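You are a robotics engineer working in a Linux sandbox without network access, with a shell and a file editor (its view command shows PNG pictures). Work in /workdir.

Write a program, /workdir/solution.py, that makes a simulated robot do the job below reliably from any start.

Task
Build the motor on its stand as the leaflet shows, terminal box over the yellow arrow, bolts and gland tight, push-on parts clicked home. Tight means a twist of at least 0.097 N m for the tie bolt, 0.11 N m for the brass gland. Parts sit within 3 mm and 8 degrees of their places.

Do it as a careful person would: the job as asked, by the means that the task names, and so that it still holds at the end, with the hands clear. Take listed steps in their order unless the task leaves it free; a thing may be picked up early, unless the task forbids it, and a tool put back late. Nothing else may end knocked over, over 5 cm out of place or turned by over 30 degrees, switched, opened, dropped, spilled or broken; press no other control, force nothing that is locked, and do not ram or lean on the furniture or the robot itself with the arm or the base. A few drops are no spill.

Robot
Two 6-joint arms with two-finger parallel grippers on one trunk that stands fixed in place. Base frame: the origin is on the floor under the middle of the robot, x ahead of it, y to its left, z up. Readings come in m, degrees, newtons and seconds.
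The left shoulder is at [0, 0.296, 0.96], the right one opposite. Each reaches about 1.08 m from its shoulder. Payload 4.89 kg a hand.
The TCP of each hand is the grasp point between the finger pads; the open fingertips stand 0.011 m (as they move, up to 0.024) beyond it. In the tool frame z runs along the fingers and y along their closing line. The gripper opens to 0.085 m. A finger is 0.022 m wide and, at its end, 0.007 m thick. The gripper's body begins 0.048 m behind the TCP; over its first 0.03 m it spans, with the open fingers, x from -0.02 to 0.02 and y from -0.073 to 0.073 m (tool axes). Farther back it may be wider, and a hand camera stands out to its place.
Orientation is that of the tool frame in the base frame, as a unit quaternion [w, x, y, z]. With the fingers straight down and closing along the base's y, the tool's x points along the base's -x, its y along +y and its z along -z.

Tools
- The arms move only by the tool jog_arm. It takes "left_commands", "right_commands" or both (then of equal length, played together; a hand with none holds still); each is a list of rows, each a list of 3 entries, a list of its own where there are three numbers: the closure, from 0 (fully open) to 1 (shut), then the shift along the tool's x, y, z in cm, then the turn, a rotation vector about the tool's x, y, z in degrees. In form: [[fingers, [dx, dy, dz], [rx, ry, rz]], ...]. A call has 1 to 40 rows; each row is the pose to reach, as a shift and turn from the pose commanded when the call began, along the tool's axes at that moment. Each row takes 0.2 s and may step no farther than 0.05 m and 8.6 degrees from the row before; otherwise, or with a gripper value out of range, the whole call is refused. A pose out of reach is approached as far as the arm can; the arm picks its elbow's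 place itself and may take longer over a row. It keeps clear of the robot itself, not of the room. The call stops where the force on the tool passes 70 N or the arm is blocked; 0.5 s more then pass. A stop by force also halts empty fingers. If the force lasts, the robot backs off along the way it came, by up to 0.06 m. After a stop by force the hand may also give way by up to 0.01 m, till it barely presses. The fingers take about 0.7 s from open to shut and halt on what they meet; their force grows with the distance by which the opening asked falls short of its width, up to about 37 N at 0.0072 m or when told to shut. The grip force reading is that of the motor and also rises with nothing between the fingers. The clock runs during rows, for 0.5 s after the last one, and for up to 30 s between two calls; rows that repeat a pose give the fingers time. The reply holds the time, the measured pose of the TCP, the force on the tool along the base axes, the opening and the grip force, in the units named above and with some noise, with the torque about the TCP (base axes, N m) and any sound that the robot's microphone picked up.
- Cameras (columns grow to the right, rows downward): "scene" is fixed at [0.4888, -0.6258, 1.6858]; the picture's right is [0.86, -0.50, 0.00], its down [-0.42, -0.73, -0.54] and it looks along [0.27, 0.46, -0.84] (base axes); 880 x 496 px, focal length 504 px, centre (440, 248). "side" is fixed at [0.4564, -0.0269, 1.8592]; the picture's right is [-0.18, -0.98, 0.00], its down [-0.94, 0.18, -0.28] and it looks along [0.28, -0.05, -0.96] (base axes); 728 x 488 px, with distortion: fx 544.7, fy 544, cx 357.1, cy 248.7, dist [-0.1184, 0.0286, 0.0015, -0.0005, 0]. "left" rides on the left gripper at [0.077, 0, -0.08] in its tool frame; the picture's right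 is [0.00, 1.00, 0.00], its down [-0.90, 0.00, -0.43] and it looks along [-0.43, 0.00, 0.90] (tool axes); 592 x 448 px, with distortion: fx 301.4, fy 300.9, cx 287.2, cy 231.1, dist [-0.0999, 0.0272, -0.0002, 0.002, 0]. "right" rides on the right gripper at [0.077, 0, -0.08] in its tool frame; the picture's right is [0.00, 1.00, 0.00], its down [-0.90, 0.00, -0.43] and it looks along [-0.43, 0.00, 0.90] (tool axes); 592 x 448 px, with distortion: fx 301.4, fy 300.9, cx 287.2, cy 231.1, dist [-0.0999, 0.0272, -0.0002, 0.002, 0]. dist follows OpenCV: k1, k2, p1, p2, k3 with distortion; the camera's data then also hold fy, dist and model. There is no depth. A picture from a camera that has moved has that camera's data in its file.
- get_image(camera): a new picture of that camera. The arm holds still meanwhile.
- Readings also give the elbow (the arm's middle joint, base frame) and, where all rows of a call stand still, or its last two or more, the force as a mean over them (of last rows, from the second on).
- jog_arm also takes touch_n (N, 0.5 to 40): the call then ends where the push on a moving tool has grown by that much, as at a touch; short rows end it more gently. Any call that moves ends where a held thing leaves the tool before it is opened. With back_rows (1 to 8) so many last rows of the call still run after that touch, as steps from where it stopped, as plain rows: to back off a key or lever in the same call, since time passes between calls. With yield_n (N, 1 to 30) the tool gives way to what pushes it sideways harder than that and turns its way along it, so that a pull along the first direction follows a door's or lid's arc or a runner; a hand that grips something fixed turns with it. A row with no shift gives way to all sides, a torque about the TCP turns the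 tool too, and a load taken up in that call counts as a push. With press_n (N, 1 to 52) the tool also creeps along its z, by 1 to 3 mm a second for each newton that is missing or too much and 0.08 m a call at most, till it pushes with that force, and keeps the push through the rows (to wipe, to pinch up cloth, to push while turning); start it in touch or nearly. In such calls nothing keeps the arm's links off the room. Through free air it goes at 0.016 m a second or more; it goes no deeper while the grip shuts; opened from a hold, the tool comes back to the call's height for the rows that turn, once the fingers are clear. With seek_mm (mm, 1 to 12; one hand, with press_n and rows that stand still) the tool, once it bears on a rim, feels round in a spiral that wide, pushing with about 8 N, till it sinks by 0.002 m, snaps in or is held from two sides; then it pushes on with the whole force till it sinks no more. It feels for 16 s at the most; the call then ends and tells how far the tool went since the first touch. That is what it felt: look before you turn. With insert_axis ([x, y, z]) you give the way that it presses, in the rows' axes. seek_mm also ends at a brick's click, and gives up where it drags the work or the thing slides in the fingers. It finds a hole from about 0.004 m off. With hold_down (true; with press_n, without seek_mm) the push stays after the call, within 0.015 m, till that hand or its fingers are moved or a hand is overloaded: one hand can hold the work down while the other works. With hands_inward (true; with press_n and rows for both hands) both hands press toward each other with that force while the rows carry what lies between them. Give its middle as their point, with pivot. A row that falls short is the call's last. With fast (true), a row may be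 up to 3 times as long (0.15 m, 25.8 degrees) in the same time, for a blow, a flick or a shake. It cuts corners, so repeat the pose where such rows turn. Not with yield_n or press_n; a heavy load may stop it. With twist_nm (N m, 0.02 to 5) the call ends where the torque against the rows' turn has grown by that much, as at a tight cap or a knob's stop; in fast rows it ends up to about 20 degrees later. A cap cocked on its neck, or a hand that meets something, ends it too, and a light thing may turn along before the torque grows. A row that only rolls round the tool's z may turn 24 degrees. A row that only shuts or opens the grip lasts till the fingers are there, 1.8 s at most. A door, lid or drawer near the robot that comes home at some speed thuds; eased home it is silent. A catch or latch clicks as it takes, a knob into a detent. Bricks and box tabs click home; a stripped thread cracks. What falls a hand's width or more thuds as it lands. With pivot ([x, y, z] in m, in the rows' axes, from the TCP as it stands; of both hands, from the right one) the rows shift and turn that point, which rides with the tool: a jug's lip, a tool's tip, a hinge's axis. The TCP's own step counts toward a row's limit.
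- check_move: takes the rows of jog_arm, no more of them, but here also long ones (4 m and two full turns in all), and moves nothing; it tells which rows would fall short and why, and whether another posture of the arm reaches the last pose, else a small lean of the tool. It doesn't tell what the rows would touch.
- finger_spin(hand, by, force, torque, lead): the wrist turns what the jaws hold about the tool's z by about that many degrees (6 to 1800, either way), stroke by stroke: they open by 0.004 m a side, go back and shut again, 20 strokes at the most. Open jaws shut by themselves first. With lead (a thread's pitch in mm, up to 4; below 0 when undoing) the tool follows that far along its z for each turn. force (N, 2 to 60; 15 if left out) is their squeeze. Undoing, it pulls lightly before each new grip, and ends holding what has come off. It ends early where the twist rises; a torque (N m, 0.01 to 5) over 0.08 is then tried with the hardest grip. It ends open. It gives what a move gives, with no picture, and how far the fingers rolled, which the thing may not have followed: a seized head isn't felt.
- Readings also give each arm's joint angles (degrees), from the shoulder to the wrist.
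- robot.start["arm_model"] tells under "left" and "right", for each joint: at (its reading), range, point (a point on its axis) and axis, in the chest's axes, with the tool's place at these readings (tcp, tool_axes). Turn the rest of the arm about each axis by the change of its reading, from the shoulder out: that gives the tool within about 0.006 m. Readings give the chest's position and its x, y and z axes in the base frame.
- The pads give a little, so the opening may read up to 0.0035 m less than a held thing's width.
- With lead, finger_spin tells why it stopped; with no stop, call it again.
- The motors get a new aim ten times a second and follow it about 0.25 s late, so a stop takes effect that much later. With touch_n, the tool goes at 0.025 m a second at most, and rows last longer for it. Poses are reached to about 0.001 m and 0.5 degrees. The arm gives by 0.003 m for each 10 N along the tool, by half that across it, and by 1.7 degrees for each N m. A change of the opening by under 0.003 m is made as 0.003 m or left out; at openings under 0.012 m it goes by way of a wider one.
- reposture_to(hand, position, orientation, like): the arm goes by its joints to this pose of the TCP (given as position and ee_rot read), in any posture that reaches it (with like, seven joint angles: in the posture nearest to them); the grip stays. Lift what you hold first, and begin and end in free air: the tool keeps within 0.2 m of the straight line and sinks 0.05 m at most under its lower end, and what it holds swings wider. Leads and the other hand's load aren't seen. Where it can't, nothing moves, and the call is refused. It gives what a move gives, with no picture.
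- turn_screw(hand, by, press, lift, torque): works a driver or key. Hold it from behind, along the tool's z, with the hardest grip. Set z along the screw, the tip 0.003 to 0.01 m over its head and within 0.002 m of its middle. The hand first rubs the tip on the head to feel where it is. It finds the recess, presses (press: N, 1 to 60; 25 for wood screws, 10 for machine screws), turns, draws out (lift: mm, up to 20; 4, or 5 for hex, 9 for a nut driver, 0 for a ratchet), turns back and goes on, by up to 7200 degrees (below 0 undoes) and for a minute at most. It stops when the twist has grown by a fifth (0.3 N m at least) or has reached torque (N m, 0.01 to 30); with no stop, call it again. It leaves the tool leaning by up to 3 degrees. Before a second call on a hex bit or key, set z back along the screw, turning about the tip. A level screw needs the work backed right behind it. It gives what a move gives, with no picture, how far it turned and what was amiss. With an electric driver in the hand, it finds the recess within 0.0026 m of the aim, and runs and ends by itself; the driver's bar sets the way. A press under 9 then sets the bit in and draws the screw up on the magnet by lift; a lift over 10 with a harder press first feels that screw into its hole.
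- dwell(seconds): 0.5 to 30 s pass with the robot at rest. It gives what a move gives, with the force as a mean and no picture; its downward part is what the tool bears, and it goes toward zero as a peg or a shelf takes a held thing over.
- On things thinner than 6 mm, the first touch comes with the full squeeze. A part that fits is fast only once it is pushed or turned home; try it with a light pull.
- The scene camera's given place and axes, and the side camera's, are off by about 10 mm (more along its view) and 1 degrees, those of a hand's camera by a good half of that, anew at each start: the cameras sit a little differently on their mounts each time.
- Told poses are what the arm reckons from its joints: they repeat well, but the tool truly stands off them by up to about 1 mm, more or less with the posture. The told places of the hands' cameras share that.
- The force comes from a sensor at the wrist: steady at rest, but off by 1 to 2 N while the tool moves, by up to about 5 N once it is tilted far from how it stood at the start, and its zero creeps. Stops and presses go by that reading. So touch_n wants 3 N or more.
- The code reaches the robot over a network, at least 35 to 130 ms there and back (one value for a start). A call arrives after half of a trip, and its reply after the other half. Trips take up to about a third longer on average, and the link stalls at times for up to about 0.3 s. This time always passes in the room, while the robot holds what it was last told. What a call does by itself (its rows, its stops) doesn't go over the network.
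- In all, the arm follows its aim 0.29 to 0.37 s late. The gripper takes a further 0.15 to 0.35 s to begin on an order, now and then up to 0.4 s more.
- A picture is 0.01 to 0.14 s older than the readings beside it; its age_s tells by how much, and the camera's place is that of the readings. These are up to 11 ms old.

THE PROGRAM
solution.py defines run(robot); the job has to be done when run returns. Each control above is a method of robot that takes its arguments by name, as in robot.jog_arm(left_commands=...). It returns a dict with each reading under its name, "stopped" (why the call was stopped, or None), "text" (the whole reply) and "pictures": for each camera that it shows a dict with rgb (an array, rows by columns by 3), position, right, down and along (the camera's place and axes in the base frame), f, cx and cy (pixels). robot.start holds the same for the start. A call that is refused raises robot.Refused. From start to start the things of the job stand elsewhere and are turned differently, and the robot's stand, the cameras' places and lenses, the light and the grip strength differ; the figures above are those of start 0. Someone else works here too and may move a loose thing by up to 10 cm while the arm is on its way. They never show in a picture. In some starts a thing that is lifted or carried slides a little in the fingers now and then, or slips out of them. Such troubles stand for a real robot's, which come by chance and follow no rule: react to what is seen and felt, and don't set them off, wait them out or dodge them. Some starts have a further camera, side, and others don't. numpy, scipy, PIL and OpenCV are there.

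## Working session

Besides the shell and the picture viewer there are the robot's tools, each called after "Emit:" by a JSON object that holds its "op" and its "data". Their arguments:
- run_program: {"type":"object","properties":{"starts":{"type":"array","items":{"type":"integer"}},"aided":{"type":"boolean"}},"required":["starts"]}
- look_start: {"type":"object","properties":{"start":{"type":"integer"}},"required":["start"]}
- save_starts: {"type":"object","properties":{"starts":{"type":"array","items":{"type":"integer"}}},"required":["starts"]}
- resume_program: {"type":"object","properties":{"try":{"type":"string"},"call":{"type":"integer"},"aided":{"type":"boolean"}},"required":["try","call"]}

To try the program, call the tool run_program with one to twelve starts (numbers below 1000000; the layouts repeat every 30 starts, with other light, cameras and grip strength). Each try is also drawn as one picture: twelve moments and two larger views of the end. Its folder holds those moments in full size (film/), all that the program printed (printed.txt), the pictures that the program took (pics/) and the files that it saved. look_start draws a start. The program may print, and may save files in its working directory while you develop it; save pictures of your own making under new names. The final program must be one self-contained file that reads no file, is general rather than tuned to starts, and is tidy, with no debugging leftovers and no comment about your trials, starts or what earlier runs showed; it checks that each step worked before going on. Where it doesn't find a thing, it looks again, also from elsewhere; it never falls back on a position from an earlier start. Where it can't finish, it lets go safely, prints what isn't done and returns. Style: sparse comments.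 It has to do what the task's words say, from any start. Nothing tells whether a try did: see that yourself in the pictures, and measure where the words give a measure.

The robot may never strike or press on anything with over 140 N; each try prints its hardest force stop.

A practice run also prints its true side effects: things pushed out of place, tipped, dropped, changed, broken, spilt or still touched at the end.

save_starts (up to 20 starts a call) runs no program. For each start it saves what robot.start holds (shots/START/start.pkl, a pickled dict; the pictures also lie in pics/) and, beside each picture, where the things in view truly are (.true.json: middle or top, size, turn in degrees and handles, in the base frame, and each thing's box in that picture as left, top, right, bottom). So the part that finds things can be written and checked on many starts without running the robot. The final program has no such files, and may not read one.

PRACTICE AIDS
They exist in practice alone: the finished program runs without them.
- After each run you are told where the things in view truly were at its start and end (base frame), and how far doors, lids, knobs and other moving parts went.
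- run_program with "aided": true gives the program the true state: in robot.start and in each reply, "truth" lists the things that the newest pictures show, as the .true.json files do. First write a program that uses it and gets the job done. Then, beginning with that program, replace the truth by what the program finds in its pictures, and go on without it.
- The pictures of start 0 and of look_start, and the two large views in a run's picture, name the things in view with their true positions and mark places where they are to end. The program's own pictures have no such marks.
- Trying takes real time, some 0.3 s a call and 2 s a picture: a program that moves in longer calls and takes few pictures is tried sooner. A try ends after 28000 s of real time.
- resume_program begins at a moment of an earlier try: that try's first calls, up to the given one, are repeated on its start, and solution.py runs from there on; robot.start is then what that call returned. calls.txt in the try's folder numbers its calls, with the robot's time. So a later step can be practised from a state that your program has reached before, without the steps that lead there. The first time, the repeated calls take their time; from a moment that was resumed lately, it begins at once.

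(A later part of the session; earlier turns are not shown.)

View /workdir/runs/035_start1033/film.png

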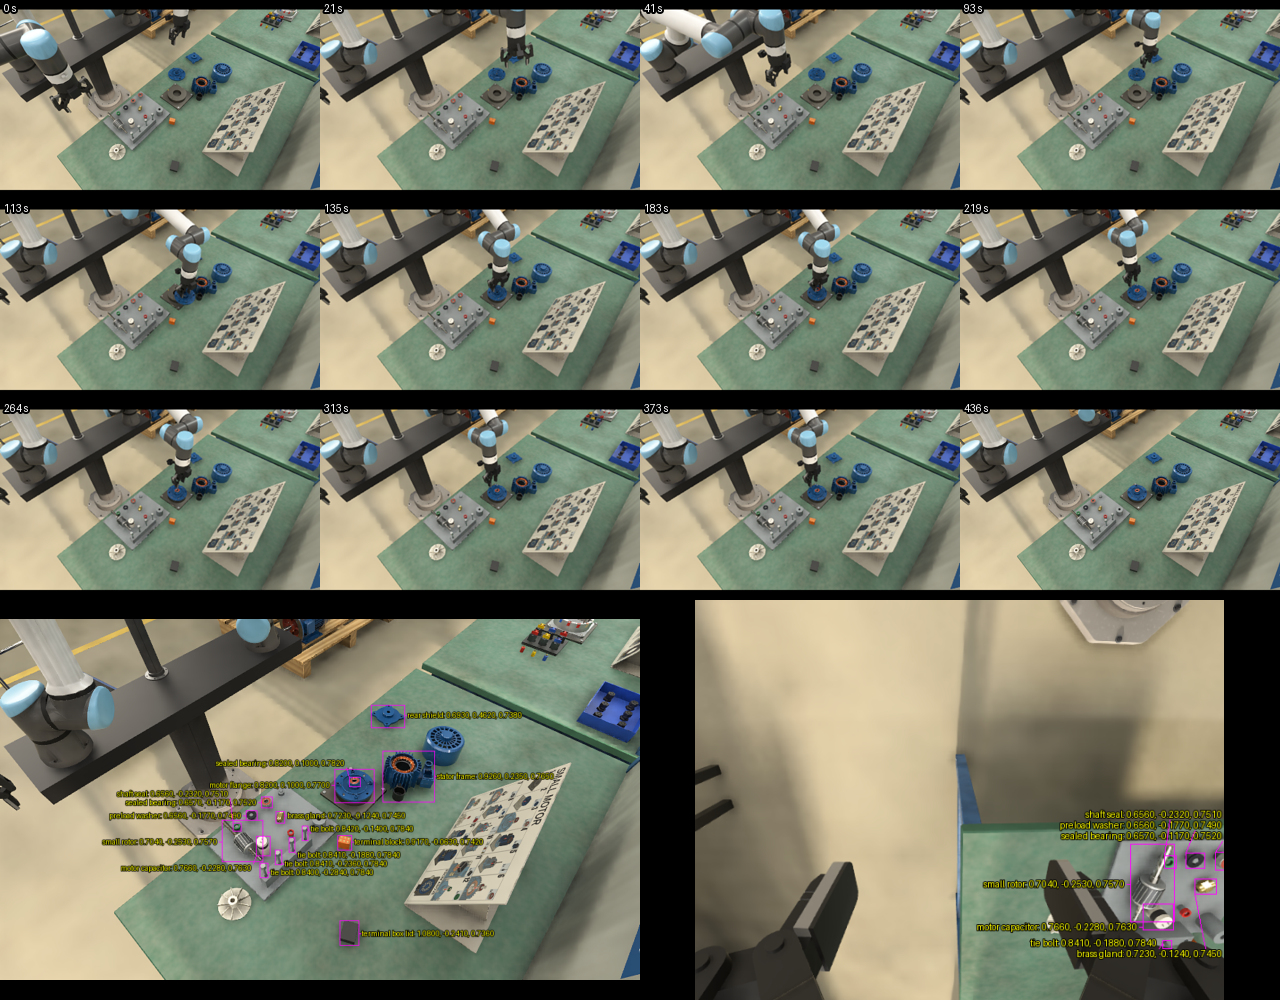

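View /workdir/runs/035_start1038/film.png

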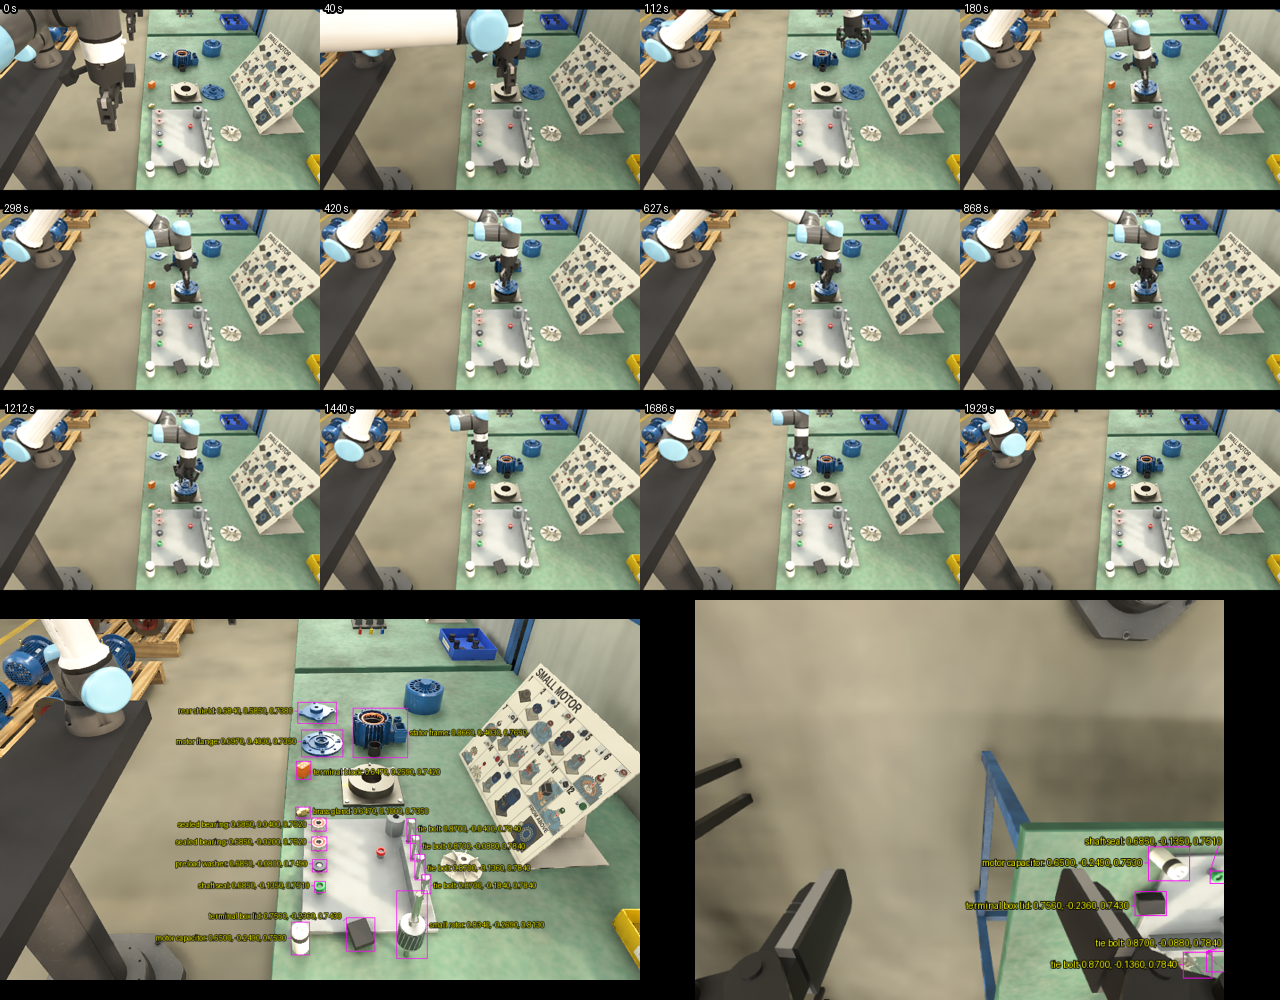

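```bash
cd /workdir; sed -n 860,1330p solution.py
```

```text
        if self.jog(up) or self.jog(route(way) + down + [goal], opening):
            raise Trouble(f'the {self.name} arm was stopped on its way: {self.reading["stopped"]}')

    def settle(self, goal, tolerance=0.4 * MM):
        """Comes to a goal close by, always from the same side, since the joints stick a little."""
        away = 4 * MM * Z + 2 * MM * unit(np.cross(Z, goal[:3, 3] - self.shoulder))
        approach = [shifted(goal, share * away) for share in (1, 0.6, 0.2, 0, 0)]
        for _ in range(4):
            self.jog(leg(self.pose, approach[0], 10 * MM) + approach)
            distance, degrees = apart(self.pose, goal)
            if distance + degrees * MM < 1.5 * tolerance:
                break


# ---------------------------------------------------------------- finding things

BENCH = 0.725
CELL = 2 * MM
CORNER = np.array([0.4, -0.8])
GRID = np.stack(np.meshgrid(np.arange(0.4, 1.3, CELL), np.arange(-0.8, 0.9, CELL), indexing='ij'), -1)
HIDDEN = 255


def cell_of(points, size=CELL, cells=GRID.shape[:2]):
    index = np.rint((points[..., :2] - CORNER) / size).astype(int)
    return np.clip(index[..., 0], 0, cells[0] - 1), np.clip(index[..., 1], 0, cells[1] - 1)


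def disc(radius):
    return cv2.getStructuringElement(cv2.MORPH_ELLIPSE, (2 * round(radius) + 1,) * 2)


def colour_table(views):
    """Log-likelihood of each paint for each colour code of one camera; its last column is that of the best paint."""
    rgb = np.vstack([view.rgb[::4, ::4].reshape(-1, 3) for view in views]).astype(float)
    bench = np.median(rgb[(rgb[:, 1] > 1.07 * rgb[:, 0]) & (rgb[:, 1] > 1.02 * rgb[:, 2])], 0) + 8

    def tones(rgb):
        red, green, blue = np.log((rgb + 8) / bench).T
        return np.c_[(red + green + blue) / 3, red - green, blue - green]

    seen, columns = tones(np.indices((64, 64, 64)).reshape(3, -1).T * 4 + 1.5), []
    for light, red, blue, *spread in PAINTS.values():
        shown = np.minimum(np.exp(np.array([[red, 0, blue]]) + light - (red + blue) / 3) * bench - 8, 255)
        columns.append(-4 * np.log1p((((seen - tones(shown)) / spread) ** 2).sum(1) / 5) - np.log(spread).sum())
    mirrored = np.max([columns[PAINT_NAMES.index(name)] for name in ('white', 'grey', 'dark', 'bench')], 0)
    columns[PAINT_NAMES.index('steel')] = np.maximum(columns[PAINT_NAMES.index('steel')], mirrored - 1)
    return np.array(columns + [np.max(columns, 0)], np.float32).T.copy()


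def colour_codes(rgb):
    return (rgb // 4) @ np.array([4096, 64, 1])


def draw_ground(view, things, bench_outline=None):
    """Notes in the view how unlike bare ground each pixel is (0 to 1; below 0 where a known thing hides the ground)."""
    ground = np.full(view.rgb.shape[:2], 0 if bench_outline is None else HIDDEN, np.uint8)
    eye, ahead = view.pose[:3, 3], view.pose[:3, 2]

    def fill(points, value):
        points = points[(points - eye) @ ahead > 0.01]
        if len(points) > 2:
            cv2.fillConvexPoly(ground, cv2.convexHull(np.rint(view.project(points)).astype(np.int32)), value)

    if bench_outline is not None:
        pixels = np.dstack(np.meshgrid(*(np.arange(0, size, 4) + 1.5 for size in ground.shape[::-1]))).reshape(-1, 2)
        on = bench_outline[cell_of(view.on_level(pixels, BENCH))].reshape(-(-ground.shape[0] // 4), -1)
        ground[cv2.resize(on.astype(np.uint8), ground.shape[::-1], interpolation=cv2.INTER_NEAREST) > 0] = 0
    solids = [(carry(pose, solid.hull), solid.paint) for shape, pose in things for solid in shape.solids]
    for hull, paint in sorted(solids, key=lambda solid: solid[0][:, 2].max()):
        fill(hull, PAINT_NAMES.index(paint) if paint in ('grey', 'iron') else HIDDEN)
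    for solid in view.fingers:
        fill(carry(view.tool @ SIDEWAYS, solid.hull), HIDDEN)
    known = (ground != HIDDEN) & (cv2.dilate(ground, disc(1)) == cv2.erode(ground, disc(1)))
    table, codes = view.hand.colours, colour_codes(view.rgb)
    texture = cv2.GaussianBlur(np.sqrt(view.tensor[..., 0] + view.tensor[..., 2]) * known, (0, 0), 1.5)
    odd = np.maximum((table[codes, -1] - table[codes, ground * known]) / 2.5, texture / 4 - 1)
    for paint in np.unique(ground[known & (ground > 0)]):
        light = np.log(view.rgb[ground == paint].mean(1) + 8)
        light -= np.median(light)
        odd[ground == paint] = np.max([odd[ground == paint], light / 0.12 - 1, -light / 0.3 - 1.5], 0)
    view.odd = np.where(known, np.clip(odd, 0, 1), -1).astype(np.float32)


def evidence(view, points, paints):
    """How much better those paints explain the picture at these points than the ground does, and which are seen."""
    pixels, table = view.project(points), view.hand.colours
    odd, codes = view.sample(view.odd, pixels, cv2.INTER_NEAREST), colour_codes(view.sample(view.rgb, pixels))
    seen = view.inside(pixels) & (odd >= 0)
    return np.clip((table[codes, paints] - table[codes, -1] + 2.5 * odd) / 2, -1, 1) * seen, seen


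def survey_level(views, heights, paint):
    """Mean evidence for a paint at those heights, over every second cell."""
    points = np.dstack([GRID, heights])[::2, ::2]
    total, count = np.zeros((2, *points.shape[:2]), np.float32)
    for view in views:
        near = norm(points[..., :2] - view.pose[:2, 3]) < 1.4 * (view.pose[2, 3] - BENCH)
        gain, seen = evidence(view, points[near], paint)
        total[near] += gain
        count[near] += seen
    return (total - 0.2 * (count == 0)) / (count + 0.5)


def bench_map(views):
    """The bench top's outline, and what stands at its back: the leaflet and bins."""
    green, count = np.zeros((2, *GRID.shape[:2]), np.float32)
    points = np.dstack([GRID, np.full(GRID.shape[:2], BENCH)])
    for view in views:
        draw_ground(view, [])
        near = norm(GRID - view.pose[:2, 3]) < 0.65
        pixels = view.project(points[near])
        seen = view.inside(pixels) & (view.sample(view.odd, pixels, cv2.INTER_NEAREST) >= 0)
        fits = view.hand.colours[colour_codes(view.sample(view.rgb, pixels))]
        green[near] += seen & (fits[:, 0] == fits[:, -1])
        count[near] += seen
    bare = cv2.morphologyEx((green > 0.3 * count).astype(np.uint8), cv2.MORPH_OPEN, disc(3))
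    _, labels, stats, _ = cv2.connectedComponentsWithStats(bare)
    top = labels == 1 + np.argmax(stats[1:, cv2.CC_STAT_AREA])
    outline = cv2.fillConvexPoly(np.zeros_like(bare), cv2.convexHull(cv2.findNonZero(top.astype(np.uint8))), 1)
    covered = (outline & ~top).astype(np.uint8)
    covered[GRID[..., 0] > 1.2] |= 1 - outline[GRID[..., 0] > 1.2]
    _, labels = cv2.connectedComponents(cv2.morphologyEx(covered, cv2.MORPH_OPEN, disc(25)))
    backdrop = np.isin(labels, labels[(GRID[..., 0] > 1.2) & (labels > 0)]).astype(np.uint8)
    return outline > 0, cv2.dilate(backdrop, disc(11)) & covered > 0


def best_views(views, point, count):
    """The views that show the point nearest and most from above."""
    showing = [view for view in views if view.sees(point[None])[0] and view.inside(view.project(point), 8)]
    return sorted(showing, key=lambda view: norm((view.pose[:3, 3] - point) * (1.5, 1.5, 1)))[:count]


def colour_scores(shape, pose, shifts, views, limit=70):
    """Mean evidence over the shape's visible surface, for each shift of the pose."""
    total = np.zeros(len(shifts))
    for view in views:
        eye = carry(inverse(pose), view.pose[:3, 3])
        facing = (unit(eye - shape.points) * shape.normals).sum(1)
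        chosen = np.flatnonzero(facing > 0.15)
        chosen = chosen[::len(chosen) // limit + 1]
        chosen = chosen[~shape.hides(eye, shape.points[chosen])]
        gain, _ = evidence(view, carry(pose, shape.points[chosen]) + shifts[:, None], shape.paints[chosen])
        total += gain @ facing[chosen] / (facing[chosen].sum() + 1e-9)
    return total / max(len(views), 1)


def clearance(shape, pose, support):
    """How far the shape is above the support; below 0 if it is sunk into it."""
    points = carry(pose, shape.points)
    least = np.min([support[cell_of(points + offset)] for offset in 3 * MM * np.array([X, -X, Y, -Y])], 0)
    return (points[:, 2] - least).min()


def lowered(shape, pose, support):
    return shifted(pose, -clearance(shape, pose, support) * Z)


def resting(shape, rotation, place, support):
    """The pose with its middle over the place."""
    return lowered(shape, frame((*(place[:2] - (rotation @ shape.middle)[:2]), BENCH), rotation), support)


def leans(kind, place, support):
    """Level and, if the place is by the edge of a plate, tipped over that edge."""
    ring = np.array([polar(0.8 * SHAPES[kind].reach, a) for a in range(0, 360, 15)])
    heights = support[cell_of(place + ring)]
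    if kind in LEVEL or np.ptp(heights) == 0:
        return [UP]
    return [UP, turn(np.cross(unit(np.r_[(heights - heights.mean()) @ ring, 0]), Z), 17)]


def rotations(kind):
    period = PERIODS.get(kind, 0)
    for rest in RESTS.get(kind, (UP,)):
        turns = (period if kind != 'gland' else 0) if abs(rest[2, 2]) > 0.9 else 360
        yield from (turn(Z, a) @ rest for a in range(0, max(turns, 1), 15))


def centre_of(kind, pose):
    return carry(pose, CORES[kind].hull.mean(0))


def likely_places(kind, views, allowed, support):
    """Peaks of the paint of the part's most telling solid, at its height in each way that the part may lie."""
    shape, core, places, chosen = SHAPES[kind], CORES[kind], [], []
    radius, bore = np.median(np.ptp(core.hull, axis=0)) / 2, getattr(core, 'bore', 0) * (kind == 'stator')
    half = int(1.5 * radius / (2 * CELL)) + 2
    rho = norm(np.indices((2 * half + 1,) * 2).T - half) * 2 * CELL
    inner, outer = (rho <= radius) & (rho >= bore), rho > radius + 2 * CELL
    ups = [rest[2] for rest in RESTS.get(kind, (UP,))]
    for height in {round((core.hull @ up).max() - (shape.points @ up).min(), 2) for up in ups}:
        level = survey_level(views, support + height, PAINT_NAMES.index(core.paint))
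        around = cv2.filter2D(np.maximum(level, 0), -1, outer / outer.sum())
        level = cv2.filter2D(level, -1, inner / inner.sum()) - 0.6 * around
        level[~allowed[::2, ::2]] = -9
        peaks = np.argwhere((level == cv2.dilate(level, disc(min(radius / (2 * CELL), 10)))) & (level > -0.5))
        places += [(level[i, j], GRID[2 * i, 2 * j]) for i, j in peaks]
    for _, place in sorted(places, key=first, reverse=True)[:60]:
        if all(norm(place - other) > 10 * MM for other in chosen):
            chosen.append(place)
    return chosen


def judged(shape, pose, views, spread, others, axes=UP):
    """Fits the pose. Returns its rating by edges and colours, the pose, and how much of its edges is seen."""
    pose, met, length = fit(shape, pose, views, spread, others, axes=axes)
    return met + 0.4 * colour_scores(shape, pose, np.zeros((1, 3)), views, 300)[0], pose, length


def likeliest(trials):
    """Of fits to the same views, the one that explains the most."""
    usual = np.mean([length for _, _, length in trials]) + 1
    return max(trials, key=lambda trial: (trial[0] - 0.75) * (1 + trial[2] / usual))[:2]


def screw_contrast(pose, views):
    """Above 0 where the pictures show the block's screws on its top, below 0 where they show that face plain."""
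    screws, gaps = (np.array([(x, y, 34) for x in xs for y in (-5, 5)]) * MM for xs in ((-10, 0, 10), (-5, 5)))
    total = 0
    for view in views:
        way = view.pose[:3, 3] - carry(pose, screws.mean(0))
        area = unit(way) @ pose[:3, 2] / norm(way) ** 2
        if area > 2 and view.sees(carry(pose, screws)).mean() > 0.6:
            tones = [np.log(view.sample(view.rgb, view.project(carry(pose, spots))) + 8.0).mean(0)
                     for spots in (screws, gaps)]
            total += area * np.clip((tones[0] - tones[1]) @ (-1, 1, 0) / 0.04 - 1, -1, 1)
    return total


def screws_on_top(pose, views, others):
    """The block fits its outline in four ways; this is the one that agrees with its screws."""
    shape = SHAPES['block']
    ways = [swung(pose, pose[:3, 1], a, carry(pose, shape.middle)) for a in QUARTERS]
    ways = [fit(shape, way, views[:4], (1, 1, 1, 2, 2, 2), others, False)[0] for way in ways]
    return max(ways, key=lambda way: screw_contrast(way, views) - (way[2, 2] < -0.7))


def levelled(kind, pose):
    """The nearest pose in which the part rests on a level top."""
    up, facet = pose[2, :3], {60: 60, 180: 90}.get(PERIODS.get(kind), 1e-6)
    lying = np.r_[polar(1, heading(up) - wrapped(heading(up) - 90, facet)), RESTS['bolt'][0][2, 2] * (kind == 'bolt')]
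    flat = np.sign(up[2]) * Z if abs(up[2]) > 0.7 else lying
    return swung(pose, np.cross(pose[:3, :3] @ flat, Z), angle(up, flat), centre_of(kind, pose))


def explain(kind, guesses, views, others, support, slide):
    """The best fit from the guesses (likeliest first) and from its quarter turns, with its rating.
    Doubted are poses that are hidden, sunk or afloat, and bolts, since any long edge looks like one."""
    shape, free = SHAPES[kind], np.array((slide, slide, 5, 14, 14, 15))
    usual = free * (1, 1, 0, 0, 0, 1) if kind in LEVEL else free

    def trial(pose, spread, doubt=0.0):
        rating, pose, length = judged(shape, pose, views[:4], spread, others)
        points = carry(pose, shape.points[::len(shape.points) // 60 + 1])
        doubt += np.interp(max(view.sees(points, others).mean() for view in views[:4]), (0.2, 0.55), (0.8, 0))
        doubt += np.interp(clearance(shape, pose, support) / MM, (-20, -3, 3, 12), (0.5, 0, 0, 0.1))
        return rating - doubt - 0.2 * (kind == 'bolt'), pose, length

    trials = [trial(pose, usual) for pose in guesses[:3]]
    if max(trials, key=first)[0] < 0.45:
        return 0, None
    trials += [trial(pose, usual) for pose in guesses[3:9]]
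    pose = likeliest(trials)[1]
    if kind in LEVEL:
        trials.append(trial(pose, free / 2, 0.08))
    else:
        turns = [swung(pose, axis, a, centre_of(kind, pose)) for axis in pose[:3, :3].T for a in QUARTERS[1:]]
        trials += [trial(lowered(shape, way, support), free, 0.03) for way in turns]
    pose = likeliest(trials)[1]
    rating, pose = likeliest(trials + [trial(pose, share * usual) for share in (0.3, 0.6, 1.2)])
    level = levelled(kind, pose)
    if 1 < apart(level, pose)[1] < 18:
        level_rating, level, _ = trial(level, (5, 5, 2, 0, 0, 15))
        if level_rating > rating - 0.05:
            rating, pose = max(rating, level_rating), level
    return rating, screws_on_top(pose, views, others) if kind == 'block' else pose


def tidied(kind, pose, support):
    """The pose set level and down on the support, where it nearly is."""
    shape = SHAPES[kind]
    if kind in RINGS and pose[2, 2] < 0:
        pose = swung(pose, pose[:3, 0], 180, centre_of(kind, pose))
    hard_to_see = kind in (*RINGS, 'gland') and np.ptp(support[cell_of(carry(pose, shape.points))]) == 0
    if apart(level := levelled(kind, pose), pose)[1] < (18 if hard_to_see else 4.5):
        pose = level
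    return lowered(shape, pose, support) if abs(clearance(shape, pose, support)) < 3.5 * MM else pose


def find(kind, views, others, allowed, support):
    """The best pose of that kind of thing in the views, with its rating."""
    shape, best = SHAPES[kind], (0, None)
    steps = np.linspace(-1, 1, 7) * max(0.25 * shape.reach, 9 * MM)
    shifts, slide = np.array([(x, y, 0) for x in steps for y in steps]), max(steps[1] - steps[0], 6 * MM) / MM
    for place in likely_places(kind, views, allowed, support)[:14]:
        near, guesses, kept = best_views(views, np.r_[place, support[cell_of(place)] + 0.02], 8), [], []
        for lean, rotation in itertools.product(leans(kind, place, support), rotations(kind)) if near else ():
            middle = place + (rotation @ (shape.middle - CORES[kind].hull.mean(0)))[:2]
            pose = resting(shape, lean @ rotation, middle, support)
            scores = colour_scores(shape, pose, shifts, near[:4])
            guesses.append((scores.max(), shifted(pose, shifts[scores.argmax()])))
        for score, pose in sorted(guesses, key=first, reverse=True):
            if score > -0.2 and all(apart(pose, other)[1] > 16 for other in kept):
                kept.append(pose)
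        if kept:
            best = max(best, explain(kind, kept, near, others, support, slide), key=first)
        if best[0] > 0.8:
            break
    return best


def upright_bolt(pose, views, others):
    return likeliest([judged(SHAPES['bolt'], pose, views, (s, s, s, s, s, 30), others) for s in (1, 2, 4)])


def held_pose(kind, view, others):
    """The pose of the part between the fingers, with its rating. It may have slid, or swung about the closing line."""
    (shape, known), view.held = view.held[0], []
    draw_ground(view, [])
    closing, tip = view.tool[:3, 1], tip_depth(view.opening)
    across = unit(np.cross(closing, Z))
    axes = np.c_[across, closing, np.cross(across, closing)]
    face = np.array([(x, 0, -z) for x in range(-11, 12, 2) for z in range(0, 37, 2)]) * MM
    pads = [carry(view.tool, face + (0, side * view.opening / 2, tip)) for side in (-1, 1)]

    def trial(guess, spread, doubt):
        rating, pose, length = judged(shape, guess, [view], spread, others, axes)
        gap = max(shape.distance(carry(inverse(pose), pad)).min() for pad in pads)
        fell_back = apart(pose, known)[1] < 10 < apart(guess, known)[1]
        return rating - doubt - 0.15 * fell_back - np.interp(gap / MM, (2.5, 6), (0, 0.6)), pose, length

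    slid, pivot = shifted(known, -4 * MM * Z), carry(view.tool, (tip - 5 * MM) * Z)
    trials = [trial(known, (0.7, 0.5, 0.7, 1, 2, 1), 0), trial(slid, (0.4, 0.4, 8, 0.7, 1, 0.7), 0.05),
              trial(slid, (0.5, 0.5, 8, 1.5, 7, 2), 0.14), trial(known, (4, 0.5, 2, 3, 3, 8), 0.25)]
    trials += [trial(swung(slid, closing, a, pivot), (6, 0.5, 7, 1, 12, 2), 0.15 + abs(a) / 400)
               for a in (-80, -60, -40, -20, 20, 40, 60, 80)]
    if kind == 'gland':
        trials.append(trial(swung(known, closing, 180, centre_of(kind, known)), (2, 0.5, 2, 1, 3, 1), 0.1))
    rating, pose = likeliest(trials)
    view.held = [(shape, pose)]
    return rating, pose


def pose_on_axis(kind, pose, height, views, others):
    """The best fit of a part at that pose, or stuck up to that much above it, with its rating."""
    shape, yaw = SHAPES[kind], 30 if PERIODS.get(kind) == 60 else 2 * (kind in PERIODS)
    for view in views:
        draw_ground(view, [])
    trials = [judged(shape, pose, views, (1.5, 1.5, 2, 1.5, 1.5, yaw), others)]
    for rise in np.arange(-4 * MM, height + 8 * MM, 8 * MM):
        rating, stuck, length = judged(shape, shifted(pose, rise * Z), views, (4, 4, 5, 12, 12, yaw), others)
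        trials.append((rating - 0.14, stuck, length))
    return likeliest(trials)


# ---------------------------------------------------------------- room for the hand

FINE = 1 * MM
MARGINS = (1, 3, 6, 10)
TIP_COSTS, BODY_COSTS = (np.inf, 4, 1.2, 0.3), (np.inf, 30, 3, 0.6)
STEEPEST = 53
# The least rating of a fit, and that for a bolt in a known place, of which little shows.
SURE, FAINT = 0.65, 0.38


class Thing:
    def __init__(self, name, pose, lost=False):
        self.name, self.kind, self.pose, self.lost = name, name.split()[-1], pose, lost
        self.shape, self.loose = SHAPES[self.kind], name not in ('tray', 'stand')
        self.least_rating = FAINT if self.kind == 'bolt' else SURE
        self.seen_by, self.tried = None, []

    @property
    def middle(self):
        return carry(self.pose, self.shape.middle)


class Relief:
    """The height of all that stands on the bench, widened by each of the margins."""

    def __init__(self, ground, things):
        heights = ground.copy()
        for shape, pose in things:
            points = carry(pose, shape.dense).astype(np.float32)
            np.maximum.at(heights, cell_of(points, FINE, heights.shape), points[:, 2])
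        self.bare, self.levels = heights, []
        for margin, grow in zip(MARGINS, np.diff(MARGINS, prepend=0)):
            heights = cv2.dilate(heights, disc(grow))
            self.levels.append(heights + (0.6 + 0.25 * margin) * MM)
        self.coarse = cv2.dilate(heights[::10, ::10], disc(1))
        self.far = cv2.dilate(self.coarse, disc(5))

    def crowding(self, tools, opening):
        """For each tool pose, a cost that grows as the hand comes nearer to anything."""
        total, tools = np.zeros(len(tools)), tools.astype(np.float32)
        for points, costs in zip(hand_points(round(opening / MM)), (TIP_COSTS, BODY_COSTS)):
            world = points @ tools[:, :3, :3].transpose(0, 2, 1) + tools[:, None, :3, 3]
            under = self.coarse[cell_of(world, 10 * FINE, self.coarse.shape)]
            owner, index = np.nonzero(world[..., 2] < under + 4 * MM)
            world, cost = world[owner, index], np.zeros(len(tools))
            for level, value in zip(self.levels[::-1], costs[::-1]):
                hit = world[:, 2] < level[cell_of(world, FINE, level.shape)]
                owner, world = owner[hit], world[hit]
                cost[owner] = value
            total += cost
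        return total

    def depth(self, points, wide=False):
        """How far the lowest of the points lies under the heights round it."""
        level = self.far if wide else self.coarse
        return (level[cell_of(points, 10 * FINE, level.shape)] - points[..., 2]).max(-1)


# ---------------------------------------------------------------- grasps

def handles(kind):
    """Places for the pads (mm): point, closing line, width, how far the tips pass and stand beside the point, cost."""
    usual = (0, -7, 7) if kind in ('gland', 'block', 'capacitor', *RINGS) else (0,)

    def across(width, *spots, lines=(90,), cost=0, slides=usual):
        return [((0, 0, z), (*polar(1, a), 0), width, bite, slide, cost + extra)
                for z, bite, extra in spots for a in lines for slide in slides]

    def endwise(height, *bites):
        return [((0, 0, height / 2), (0, 0, sign), height, bite, slide, 1 + (5 - bite) / 1.5)
                for sign in (-1, 1) for bite in bites for slide in usual]

    return {
        'flange': across(42, (15, 4, 0), (16, 2.5, 2), lines=range(0, 90, 15)),
        'bearing': across(32, (5, 4.5, 0), (7, 4, 0.7), (7.5, 2.5, 3)),
        'stator': [((*polar(radius, a), z), (*polar(sign, a), 0), width + slack, 6, 0,
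                    cost + extra + abs(wrapped(a + 90)) / 45)
                   for radius, width, angles, cost in ((36.5, 33.5, QUARTERS, 0), (31.4, 23.7, range(45, 360, 90), 2))
                   for a in angles for sign in (-1, 1) for z, slack, extra in ((57, 0, 0), (62, 2.5, 6))],
        'rotor': across(11.5, (150, 12, 0)) + across(44, (80, 10, 2), (86, 6, 3), (66, 4, 6), (78, 3, 6)),
        'washer': across(30, (2, 3.5, 0), (2.5, 2.5, 1.5), (2.5, 1.2, 6)),
        'shield': across(42, (20, 5, 0), (21, 3, 2), lines=range(0, 90, 15)),
        'bolt': across(13, (92, 6, 0), (94, 3, 2), lines=(30,)) + across(15, (92, 4, 8), lines=(0,))
        + across(15, (92, 3, 8), lines=(0,), slides=(-8.5, 8.5))
        + across(13, (92, 3, 8), lines=(30,), slides=(-8.5, 8.5))
        + across(5.2, (64, 3, 10), lines=(0,), slides=(0, -7, 7)) + across(5.2, (64, 2, 12), lines=(12, 48)),
        'capacitor': across(30, (46, 8, 0), (50, 4, 1), (30, 8, 1), (10, 4, 4)) + endwise(56, 3, -4),
        'block': across(22, (29, 3, 1), (24, 5, 0), (17, 6, 0), (7, 4, 1)) + endwise(34, 5, -4)
        + across(32, (29, 3, 1), (24, 5, 0), (17, 6, 0), lines=(0,), cost=0.3),
        'gland': across(20, (15, 4, 0), (17, 2, 1), lines=(30,)) + across(23, (15, 4, 2), (17, 2, 3), lines=(0,))
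        + endwise(30.3, 3, -1.5),
        'lid': across(36, (19, 2, 2), (16, 3, 1), (11, 5, 0), (6, 3, 1), (3, 2, 2)) + endwise(22, 5)
        + [((0, y, z), X, 44, bite, 0, cost + abs(y) / 8) for y in (-9, 0, 9)
           for z, bite, cost in ((19, 2, 2), (16, 3, 1), (11, 5, 0), (4, 2, 2))],
        'seal': across(22, (4, 4.5, 0), (5, 3.5, 1.5), (5.5, 2, 7)),
        'fan': across(24, (21, 5, 0), (23, 3, 1)),
        'collar': across(18.6, (4, 4.5, 0), (5, 3.5, 1.5), (5.5, 2, 7)),
        'cowl': across(33.2, (80, 6, 0), (82, 4, 1)),
    }[kind]


GAPS = ((8 * MM, 0), (4 * MM, 1.5), (2 * MM, 5))


@functools.cache
def grasps(kind):
    """Tool poses in the part's frame, with the width, the gap to leave on each side and a cost for each."""
    shape, rows = SHAPES[kind], []
    leans = (8, 15, 22, 30, 37) + (() if kind in LEVEL else (45, 52, 60, 75, 90, 105, 120, 135, 150, 165))
    for point, line, width, bite, slide, cost in handles(kind):
        for lean in (0, 180) + leans + tuple(-a for a in leans):
            along = turn(line, lean) @ (X if abs(line[2]) else -Z)
            tip = (point + bite * along + slide * np.cross(line, along)) * MM
            tool = frame(tip - tip_depth(width * MM) * along, np.c_[np.cross(line, along), line, along])
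            for gap, extra in GAPS:
```

```bash
cd /workdir && cat src/60_plan.py | sed -n '95,400p'; cat src/70_cell.py
```

```text
        + [((0, y, z), X, 44, bite, 0, cost + abs(y) / 8) for y in (-9, 0, 9)
           for z, bite, cost in ((19, 2, 2), (16, 3, 1), (11, 5, 0), (4, 2, 2))],
        'seal': across(22, (4, 4.5, 0), (5, 3.5, 1.5), (5.5, 2, 7)),
        'fan': across(24, (21, 5, 0), (23, 3, 1)),
        'collar': across(18.6, (4, 4.5, 0), (5, 3.5, 1.5), (5.5, 2, 7)),
        'cowl': across(33.2, (80, 6, 0), (82, 4, 1)),
    }[kind]


GAPS = ((8 * MM, 0), (4 * MM, 1.5), (2 * MM, 5))


@functools.cache
def grasps(kind):
    """Tool poses in the part's frame, with the width, the gap to leave on each side and a cost for each."""
    shape, rows = SHAPES[kind], []
    leans = (8, 15, 22, 30, 37) + (() if kind in LEVEL else (45, 52, 60, 75, 90, 105, 120, 135, 150, 165))
    for point, line, width, bite, slide, cost in handles(kind):
        for lean in (0, 180) + leans + tuple(-a for a in leans):
            along = turn(line, lean) @ (X if abs(line[2]) else -Z)
            tip = (point + bite * along + slide * np.cross(line, along)) * MM
            tool = frame(tip - tip_depth(width * MM) * along, np.c_[np.cross(line, along), line, along])
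            for gap, extra in GAPS:
                near = [shape.distance(carry(tool, points)).min()
                        for opening in (width + 2, width + 2 * gap / MM) for points in hand_points(round(opening))]
                if min(near[::2]) > 0.4 * MM and min(near[1::2]) > 4 * MM:
                    rows.append((tool, width * MM, gap, cost + extra + abs(slide) / 2))
    return [np.array(column) for column in zip(*rows)]


def alike(kind, pose):
    """The poses that cannot be told from this one."""
    period = PERIODS.get(kind, 0)
    if not period and abs(pose[2, 2]) < 0.99:
        pose = pose @ frame(rotation=turn(Z, heading(pose[2, :2])))
    return np.array([pose @ frame(rotation=turn(Z, a)) for a in range(0, 360, period or 15)])


class Stop:
    """A pose of a part, with the cheapest way for each hand to hold it there by each grasp.
    With a guide, the part goes into or over that thing for the last `depth` of its way down.
    With skews, wide open fingers may also come that many degrees askew and turn the part as they shut.
    Tool poses like those already tried cost more."""

    def __init__(self, kind, pose, relief, hands, cost=0, guide=None, depth=0, holds=None, skews=(), tried=()):
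        self.cost, self.guide, self.depth, square = cost, guide, depth, alike(kind, pose)
        self.poses = np.vstack([square] + [alike(kind, swung(pose, Z, a, centre_of(kind, pose))) for a in skews])
        self.holds, self.widths, self.gaps, extra = holds or grasps(kind)
        tools = self.poses[:, None] @ self.holds
        lean, tilt = angle(tools[..., :3, 2], -Z), np.abs(90 - angle(tools[..., :3, 1], Z))
        own = np.where((lean < STEEPEST) & (tilt < 35), (lean / 16) ** 2 + (tilt / 10) ** 2 + extra, np.inf)
        own[len(square):] += np.where(self.gaps == GAPS[0][0], 12, np.inf)
        for tool in tried:
            parallel = (np.abs(tools[..., :3, 1] @ tool[:3, 1]) > 0.93) & (tools[..., :3, 2] @ tool[:3, 2] > 0.96)
            own += 6 * (parallel & (norm(tools[..., :3, 3] - tool[:3, 3]) < 15 * MM))
        if kind == 'rotor' and pose[2, 2] < 0.9:
            own[:, self.widths < 0.02] = np.inf  # a lying rotor would swing down from a grip on its shaft
        body = carry(pose, SHAPES[kind].points)
        rise = max(relief.depth(body), 0) + 20 * MM
        costs, possible = np.full((len(hands), *own.shape), np.inf), np.isfinite(own)
        for hand, strain in zip(hands, costs):
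            strain[possible] = hand.strain(tools[possible], relief, rise)
        possible = np.isfinite(costs.min(0))
        for width, gap in set(zip(self.widths, self.gaps)):
            chosen = possible & (self.widths == width) & (self.gaps == gap)
            own[chosen] += np.maximum(*(relief.crowding(tools[chosen], width + slack) for slack in (0, 2 * gap)))
        costs += own
        # Grasps that differ in the gap alone are the same hold, so each takes the best gap of its kin.
        kin = np.unique(self.holds.round(6), axis=0, return_inverse=True)[1].ravel()
        self.choices = [[min((table[:, g].min(), table[:, g].argmin(), g) for g in np.flatnonzero(kin == hold))
                         for hold in range(kin.max() + 1)] for table in costs]
        self.costs = np.array(self.choices)[..., 0]

    def way(self, hand, hold):
        """The part's pose, the tool's pose, the width and the gap."""
        _, k, g = self.choices[hand][hold]
        return self.poses[k], self.poses[k] @ self.holds[g], self.widths[g], self.gaps[g]


def first_move(start, goals, rests):
    """The cheapest chain of carries from start to one of the goals: its cost, and its first hand, hold and stop."""
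    stops = goals + rests
    onward = np.array([stop.cost if stop in goals else np.inf for stop in stops])
    costs, extra = np.array([stop.costs for stop in stops]), np.array([stop.cost for stop in stops])
    for _ in range(3):
        cheapest = (costs + onward[:, None, None]).min(0)
        onward = np.minimum(onward, (costs + cheapest).min((1, 2)) + extra)
    total = costs + onward[:, None, None] + start.costs
    index, hand, hold = np.unravel_index(total.argmin(), total.shape)
    return total.min(), hand, hold, stops[index]


# ---------------------------------------------------------------- what is where on the bench

# Each hand's viewpoints (x, y, yaw, pitch): a first round, and a second one for what the first has missed.
ROUNDS = (((0.8, 0.54, -70, 0), (0.78, 0.4, 0, 0), (0.76, 0.12, -10, 0),
           (0.8, 0.02, 70, 0), (0.9, 0.12, 135, 12), (0.93, 0.4, 160, 15)),
          ((0.88, 0.58, 60, 8), (0.9, 0.28, 0, 10), (0.86, 0, -30, 10),
           (0.62, 0, -20, 0), (0.62, 0.26, 20, 0), (0.64, 0.55, 0, 0)))
SIDES = [turn(Y, -pitch) @ turn(Z, yaw) @ DOWN for yaw, pitch in ((-120, 10), (0, 0), (120, 10))]
FREE_STANDING = ('flange', 'cowl', 'stator', 'shield', 'fan', 'block', 'lid', 'gland', 'capacitor', 'rotor')
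BOLTS = ('first bolt', 'second bolt', 'third bolt', 'fourth bolt')


class Bench:
    def __init__(self, robot):
        self.hands = [Hand(robot, name) for name in ('left', 'right')]
        self.things = {}
        self.ground = np.full(2 * np.array(GRID.shape[:2]), BENCH + 0.19, np.float32)
        self.support = np.full(GRID.shape[:2], BENCH)
        self.outline = None

    def known(self, *without):
        left_out = (*without, *(hand.load for hand in self.hands))
        return [thing for thing in self.things.values() if thing not in left_out and not thing.lost]

    def scenery(self, *without):
        return [(thing.shape, thing.pose) for thing in self.known(*without)]

    def relief(self, *without):
        return Relief(self.ground, self.scenery(*without))

    def nearest_hand(self, point):
        return min(self.hands, key=lambda hand: norm(hand.shoulder - point))

    def park(self, hand):
        aside = frame((0.45, 0.62 * hand.side, 1.03), DOWN)
        if apart(hand.pose, aside)[0] > 0.02:
            hand.travel(aside, self.relief())

    def travel(self, hand, goal, opening=None, land=True):
        """Moves one hand, with the other one out of the way."""
        self.park(self.hands[hand is self.hands[0]])
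        hand.travel(goal, self.relief(), opening, land)

    def look_at(self, hand, point, rotation, distance, slant, opening=None):
        """A picture of the point from that distance, along a line slanted that many degrees from the tool's z."""
        eye = point - distance * rotation @ turn(Y, -slant) @ Z
        self.travel(hand, hand.within_reach(frame(eye - rotation @ hand.mount[:3, 3], rotation)), opening, land=False)
        return hand.look()

    def overview(self, viewpoints):
        views = []
        for hand in self.hands:
            for x, y, yaw, pitch in viewpoints:
                goal = frame((x, y * hand.side, 1.03), turn(Y, -pitch) @ turn(Z, yaw * hand.side) @ DOWN)
                self.travel(hand, goal, WIDE, land=False)
                views.append(hand.look())
        return views

    def survey(self):
        views = self.overview(ROUNDS[0])
        for hand in self.hands:
            own = [view for view in views if view.hand is hand]
            calibrate(hand, own)
            hand.colours = colour_table(own)
        outline, backdrop = bench_map(views)
        self.outline = outline & ~backdrop
        for name in ('tray', 'stand'):
            self.things[name] = thing = Thing(name, np.eye(4), lost=True)
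            if not self.search(thing, views, self.outline):
                views += self.overview(ROUNDS[1])
                if not self.search(thing, views, self.outline):
                    raise Trouble(f'the {name} is not to be found')
            inside = carry(inverse(thing.pose), np.dstack([GRID, self.support + 5 * MM]))
            self.support[thing.shape.solids[0].distance(inside) < 0] = BENCH + 10 * MM
        tray = self.things['tray'].pose
        for name, at in PEGS.items():
            self.things[name] = Thing(name, tray @ frame(np.r_[at, 22] * MM))
        for name, hole in zip(BOLTS, self.rack()):
            self.things[name] = Thing(name, hole)
        for name in FREE_STANDING:
            self.things[name] = Thing(name, self.things['stand'].pose, lost=True)
        if not self.search_lost(views, self.outline):
            self.search_lost(views + self.overview(ROUNDS[1]), self.outline)
        slope = cv2.distanceTransform(backdrop.astype(np.uint8), cv2.DIST_L2, 3) * CELL * 2
        self.ground = (BENCH + backdrop * np.minimum(0.05 + slope, 0.29)).astype(np.float32).repeat(2, 0).repeat(2, 1)

    def search(self, thing, views, allowed, perched=False, least=SURE):
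        """Looks for a thing on the bench and its plates or, if perched, on top of the known things."""
        others, support = self.scenery(thing), self.support
        if perched:
            support = cv2.dilate(Relief(0 * self.ground + BENCH, others).bare[::2, ::2].astype(float), disc(1))
            allowed = allowed & (cv2.dilate(support - self.support, disc(3)) > 5 * MM)
        for view in views:
            draw_ground(view, *([[]] if perched else [others, self.outline]))
        rating, pose = find(thing.kind, views, others, allowed, support)
        for hole in self.rack() if thing.kind == 'bolt' else ():
            near = best_views(views, hole[:3, 3] + 0.09 * Z, 4)
            if near and all(apart(hole, other.pose)[0] > 0.01 for other in self.known() if other.kind == 'bolt'):
                rating, pose = max((rating, pose), upright_bolt(hole, near, others), key=first)
        note('search', thing, pose, rating, views=views)
        if rating > least + 0.1 * perched:
            thing.pose, thing.lost, thing.seen_by = tidied(thing.kind, pose, support), False, None
        return not thing.lost

    def search_lost(self, *how):
        return all([self.search(thing, *how) for thing in self.things.values() if thing.lost])

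    def rack(self):
        return [self.things['tray'].pose @ frame(np.r_[at, 10] * MM) for at in RACK]

    def confirm(self, thing, views):
        """Fits a loose thing near where it was. Returns whether it is still there."""
        others = self.scenery(thing)
        for view in views:
            draw_ground(view, others, self.outline)
        if thing.kind == 'bolt' and thing.pose[2, 2] > 0.95:
            rating, pose = upright_bolt(thing.pose, views, others)
        else:
            rating, pose = explain(thing.kind, [thing.pose], views, others, self.support, 5)
        note('confirm', thing, pose, rating, views=views)
        thing.lost = rating < thing.least_rating
        if not thing.lost:
            pose = tidied(thing.kind, pose, self.support)
            drop = (centre_of(thing.kind, pose) - centre_of(thing.kind, thing.pose))[2]
            if abs(drop) < 3.5 * MM < abs(clearance(thing.shape, pose, self.support)):
                pose = shifted(pose, -drop * Z)  # heights are known better than they are seen
            thing.pose = fit(thing.shape, pose, views, (2, 2, 0, 0, 0, 2), others)[0]
            note('tidied', thing, thing.pose)
        return not thing.lost

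    def inspect(self, thing, hand, tool, opening):
        """Looks at a loose thing from near by, before that hand takes it."""
        point = np.r_[thing.middle[:2], max(tool[2, 3], thing.middle[2] + 0.02)]
        views = [self.look_at(hand, point, tool[:3, :3], *shot, opening) for shot in ((0.19, 3), (0.17, 31))]
        while self.confirm(thing, views):
            top_unsure = thing.kind == 'block' and thing.pose[2, 2] >= -0.7 and screw_contrast(thing.pose, views) <= 0
            if not top_unsure or len(views) > 4:
                thing.seen_by = hand.name
                return
            views.append(self.look_at(hand, point, turn(Z, heading(thing.pose[:3, 2]) + 180) @ DOWN, 0.185, 36))

    def recover(self, thing):
        """Finds a thing that has fallen or was moved: round its last place, and then all over the bench."""
        place = np.r_[thing.middle[:2], BENCH]
        views = [self.look_at(self.nearest_hand(place), place, side, 0.335, 15, WIDE) for side in SIDES]
        for other in self.known():
            if other.loose and norm(other.middle[:2] - place[:2]) < 0.1:
                self.confirm(other, views)
        allowed, rounds = self.outline & (norm(GRID - place[:2]) < 0.2), list(ROUNDS)
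        while not any(self.search_lost(views, allowed, perched, SURE + 0.07 * len(rounds))
                      for perched in (False, True)) and rounds:
            views, allowed = views + self.overview(rounds.pop(0)), self.outline
        if thing.lost:
            raise Trouble(f'the {thing.name} is not to be found')
```

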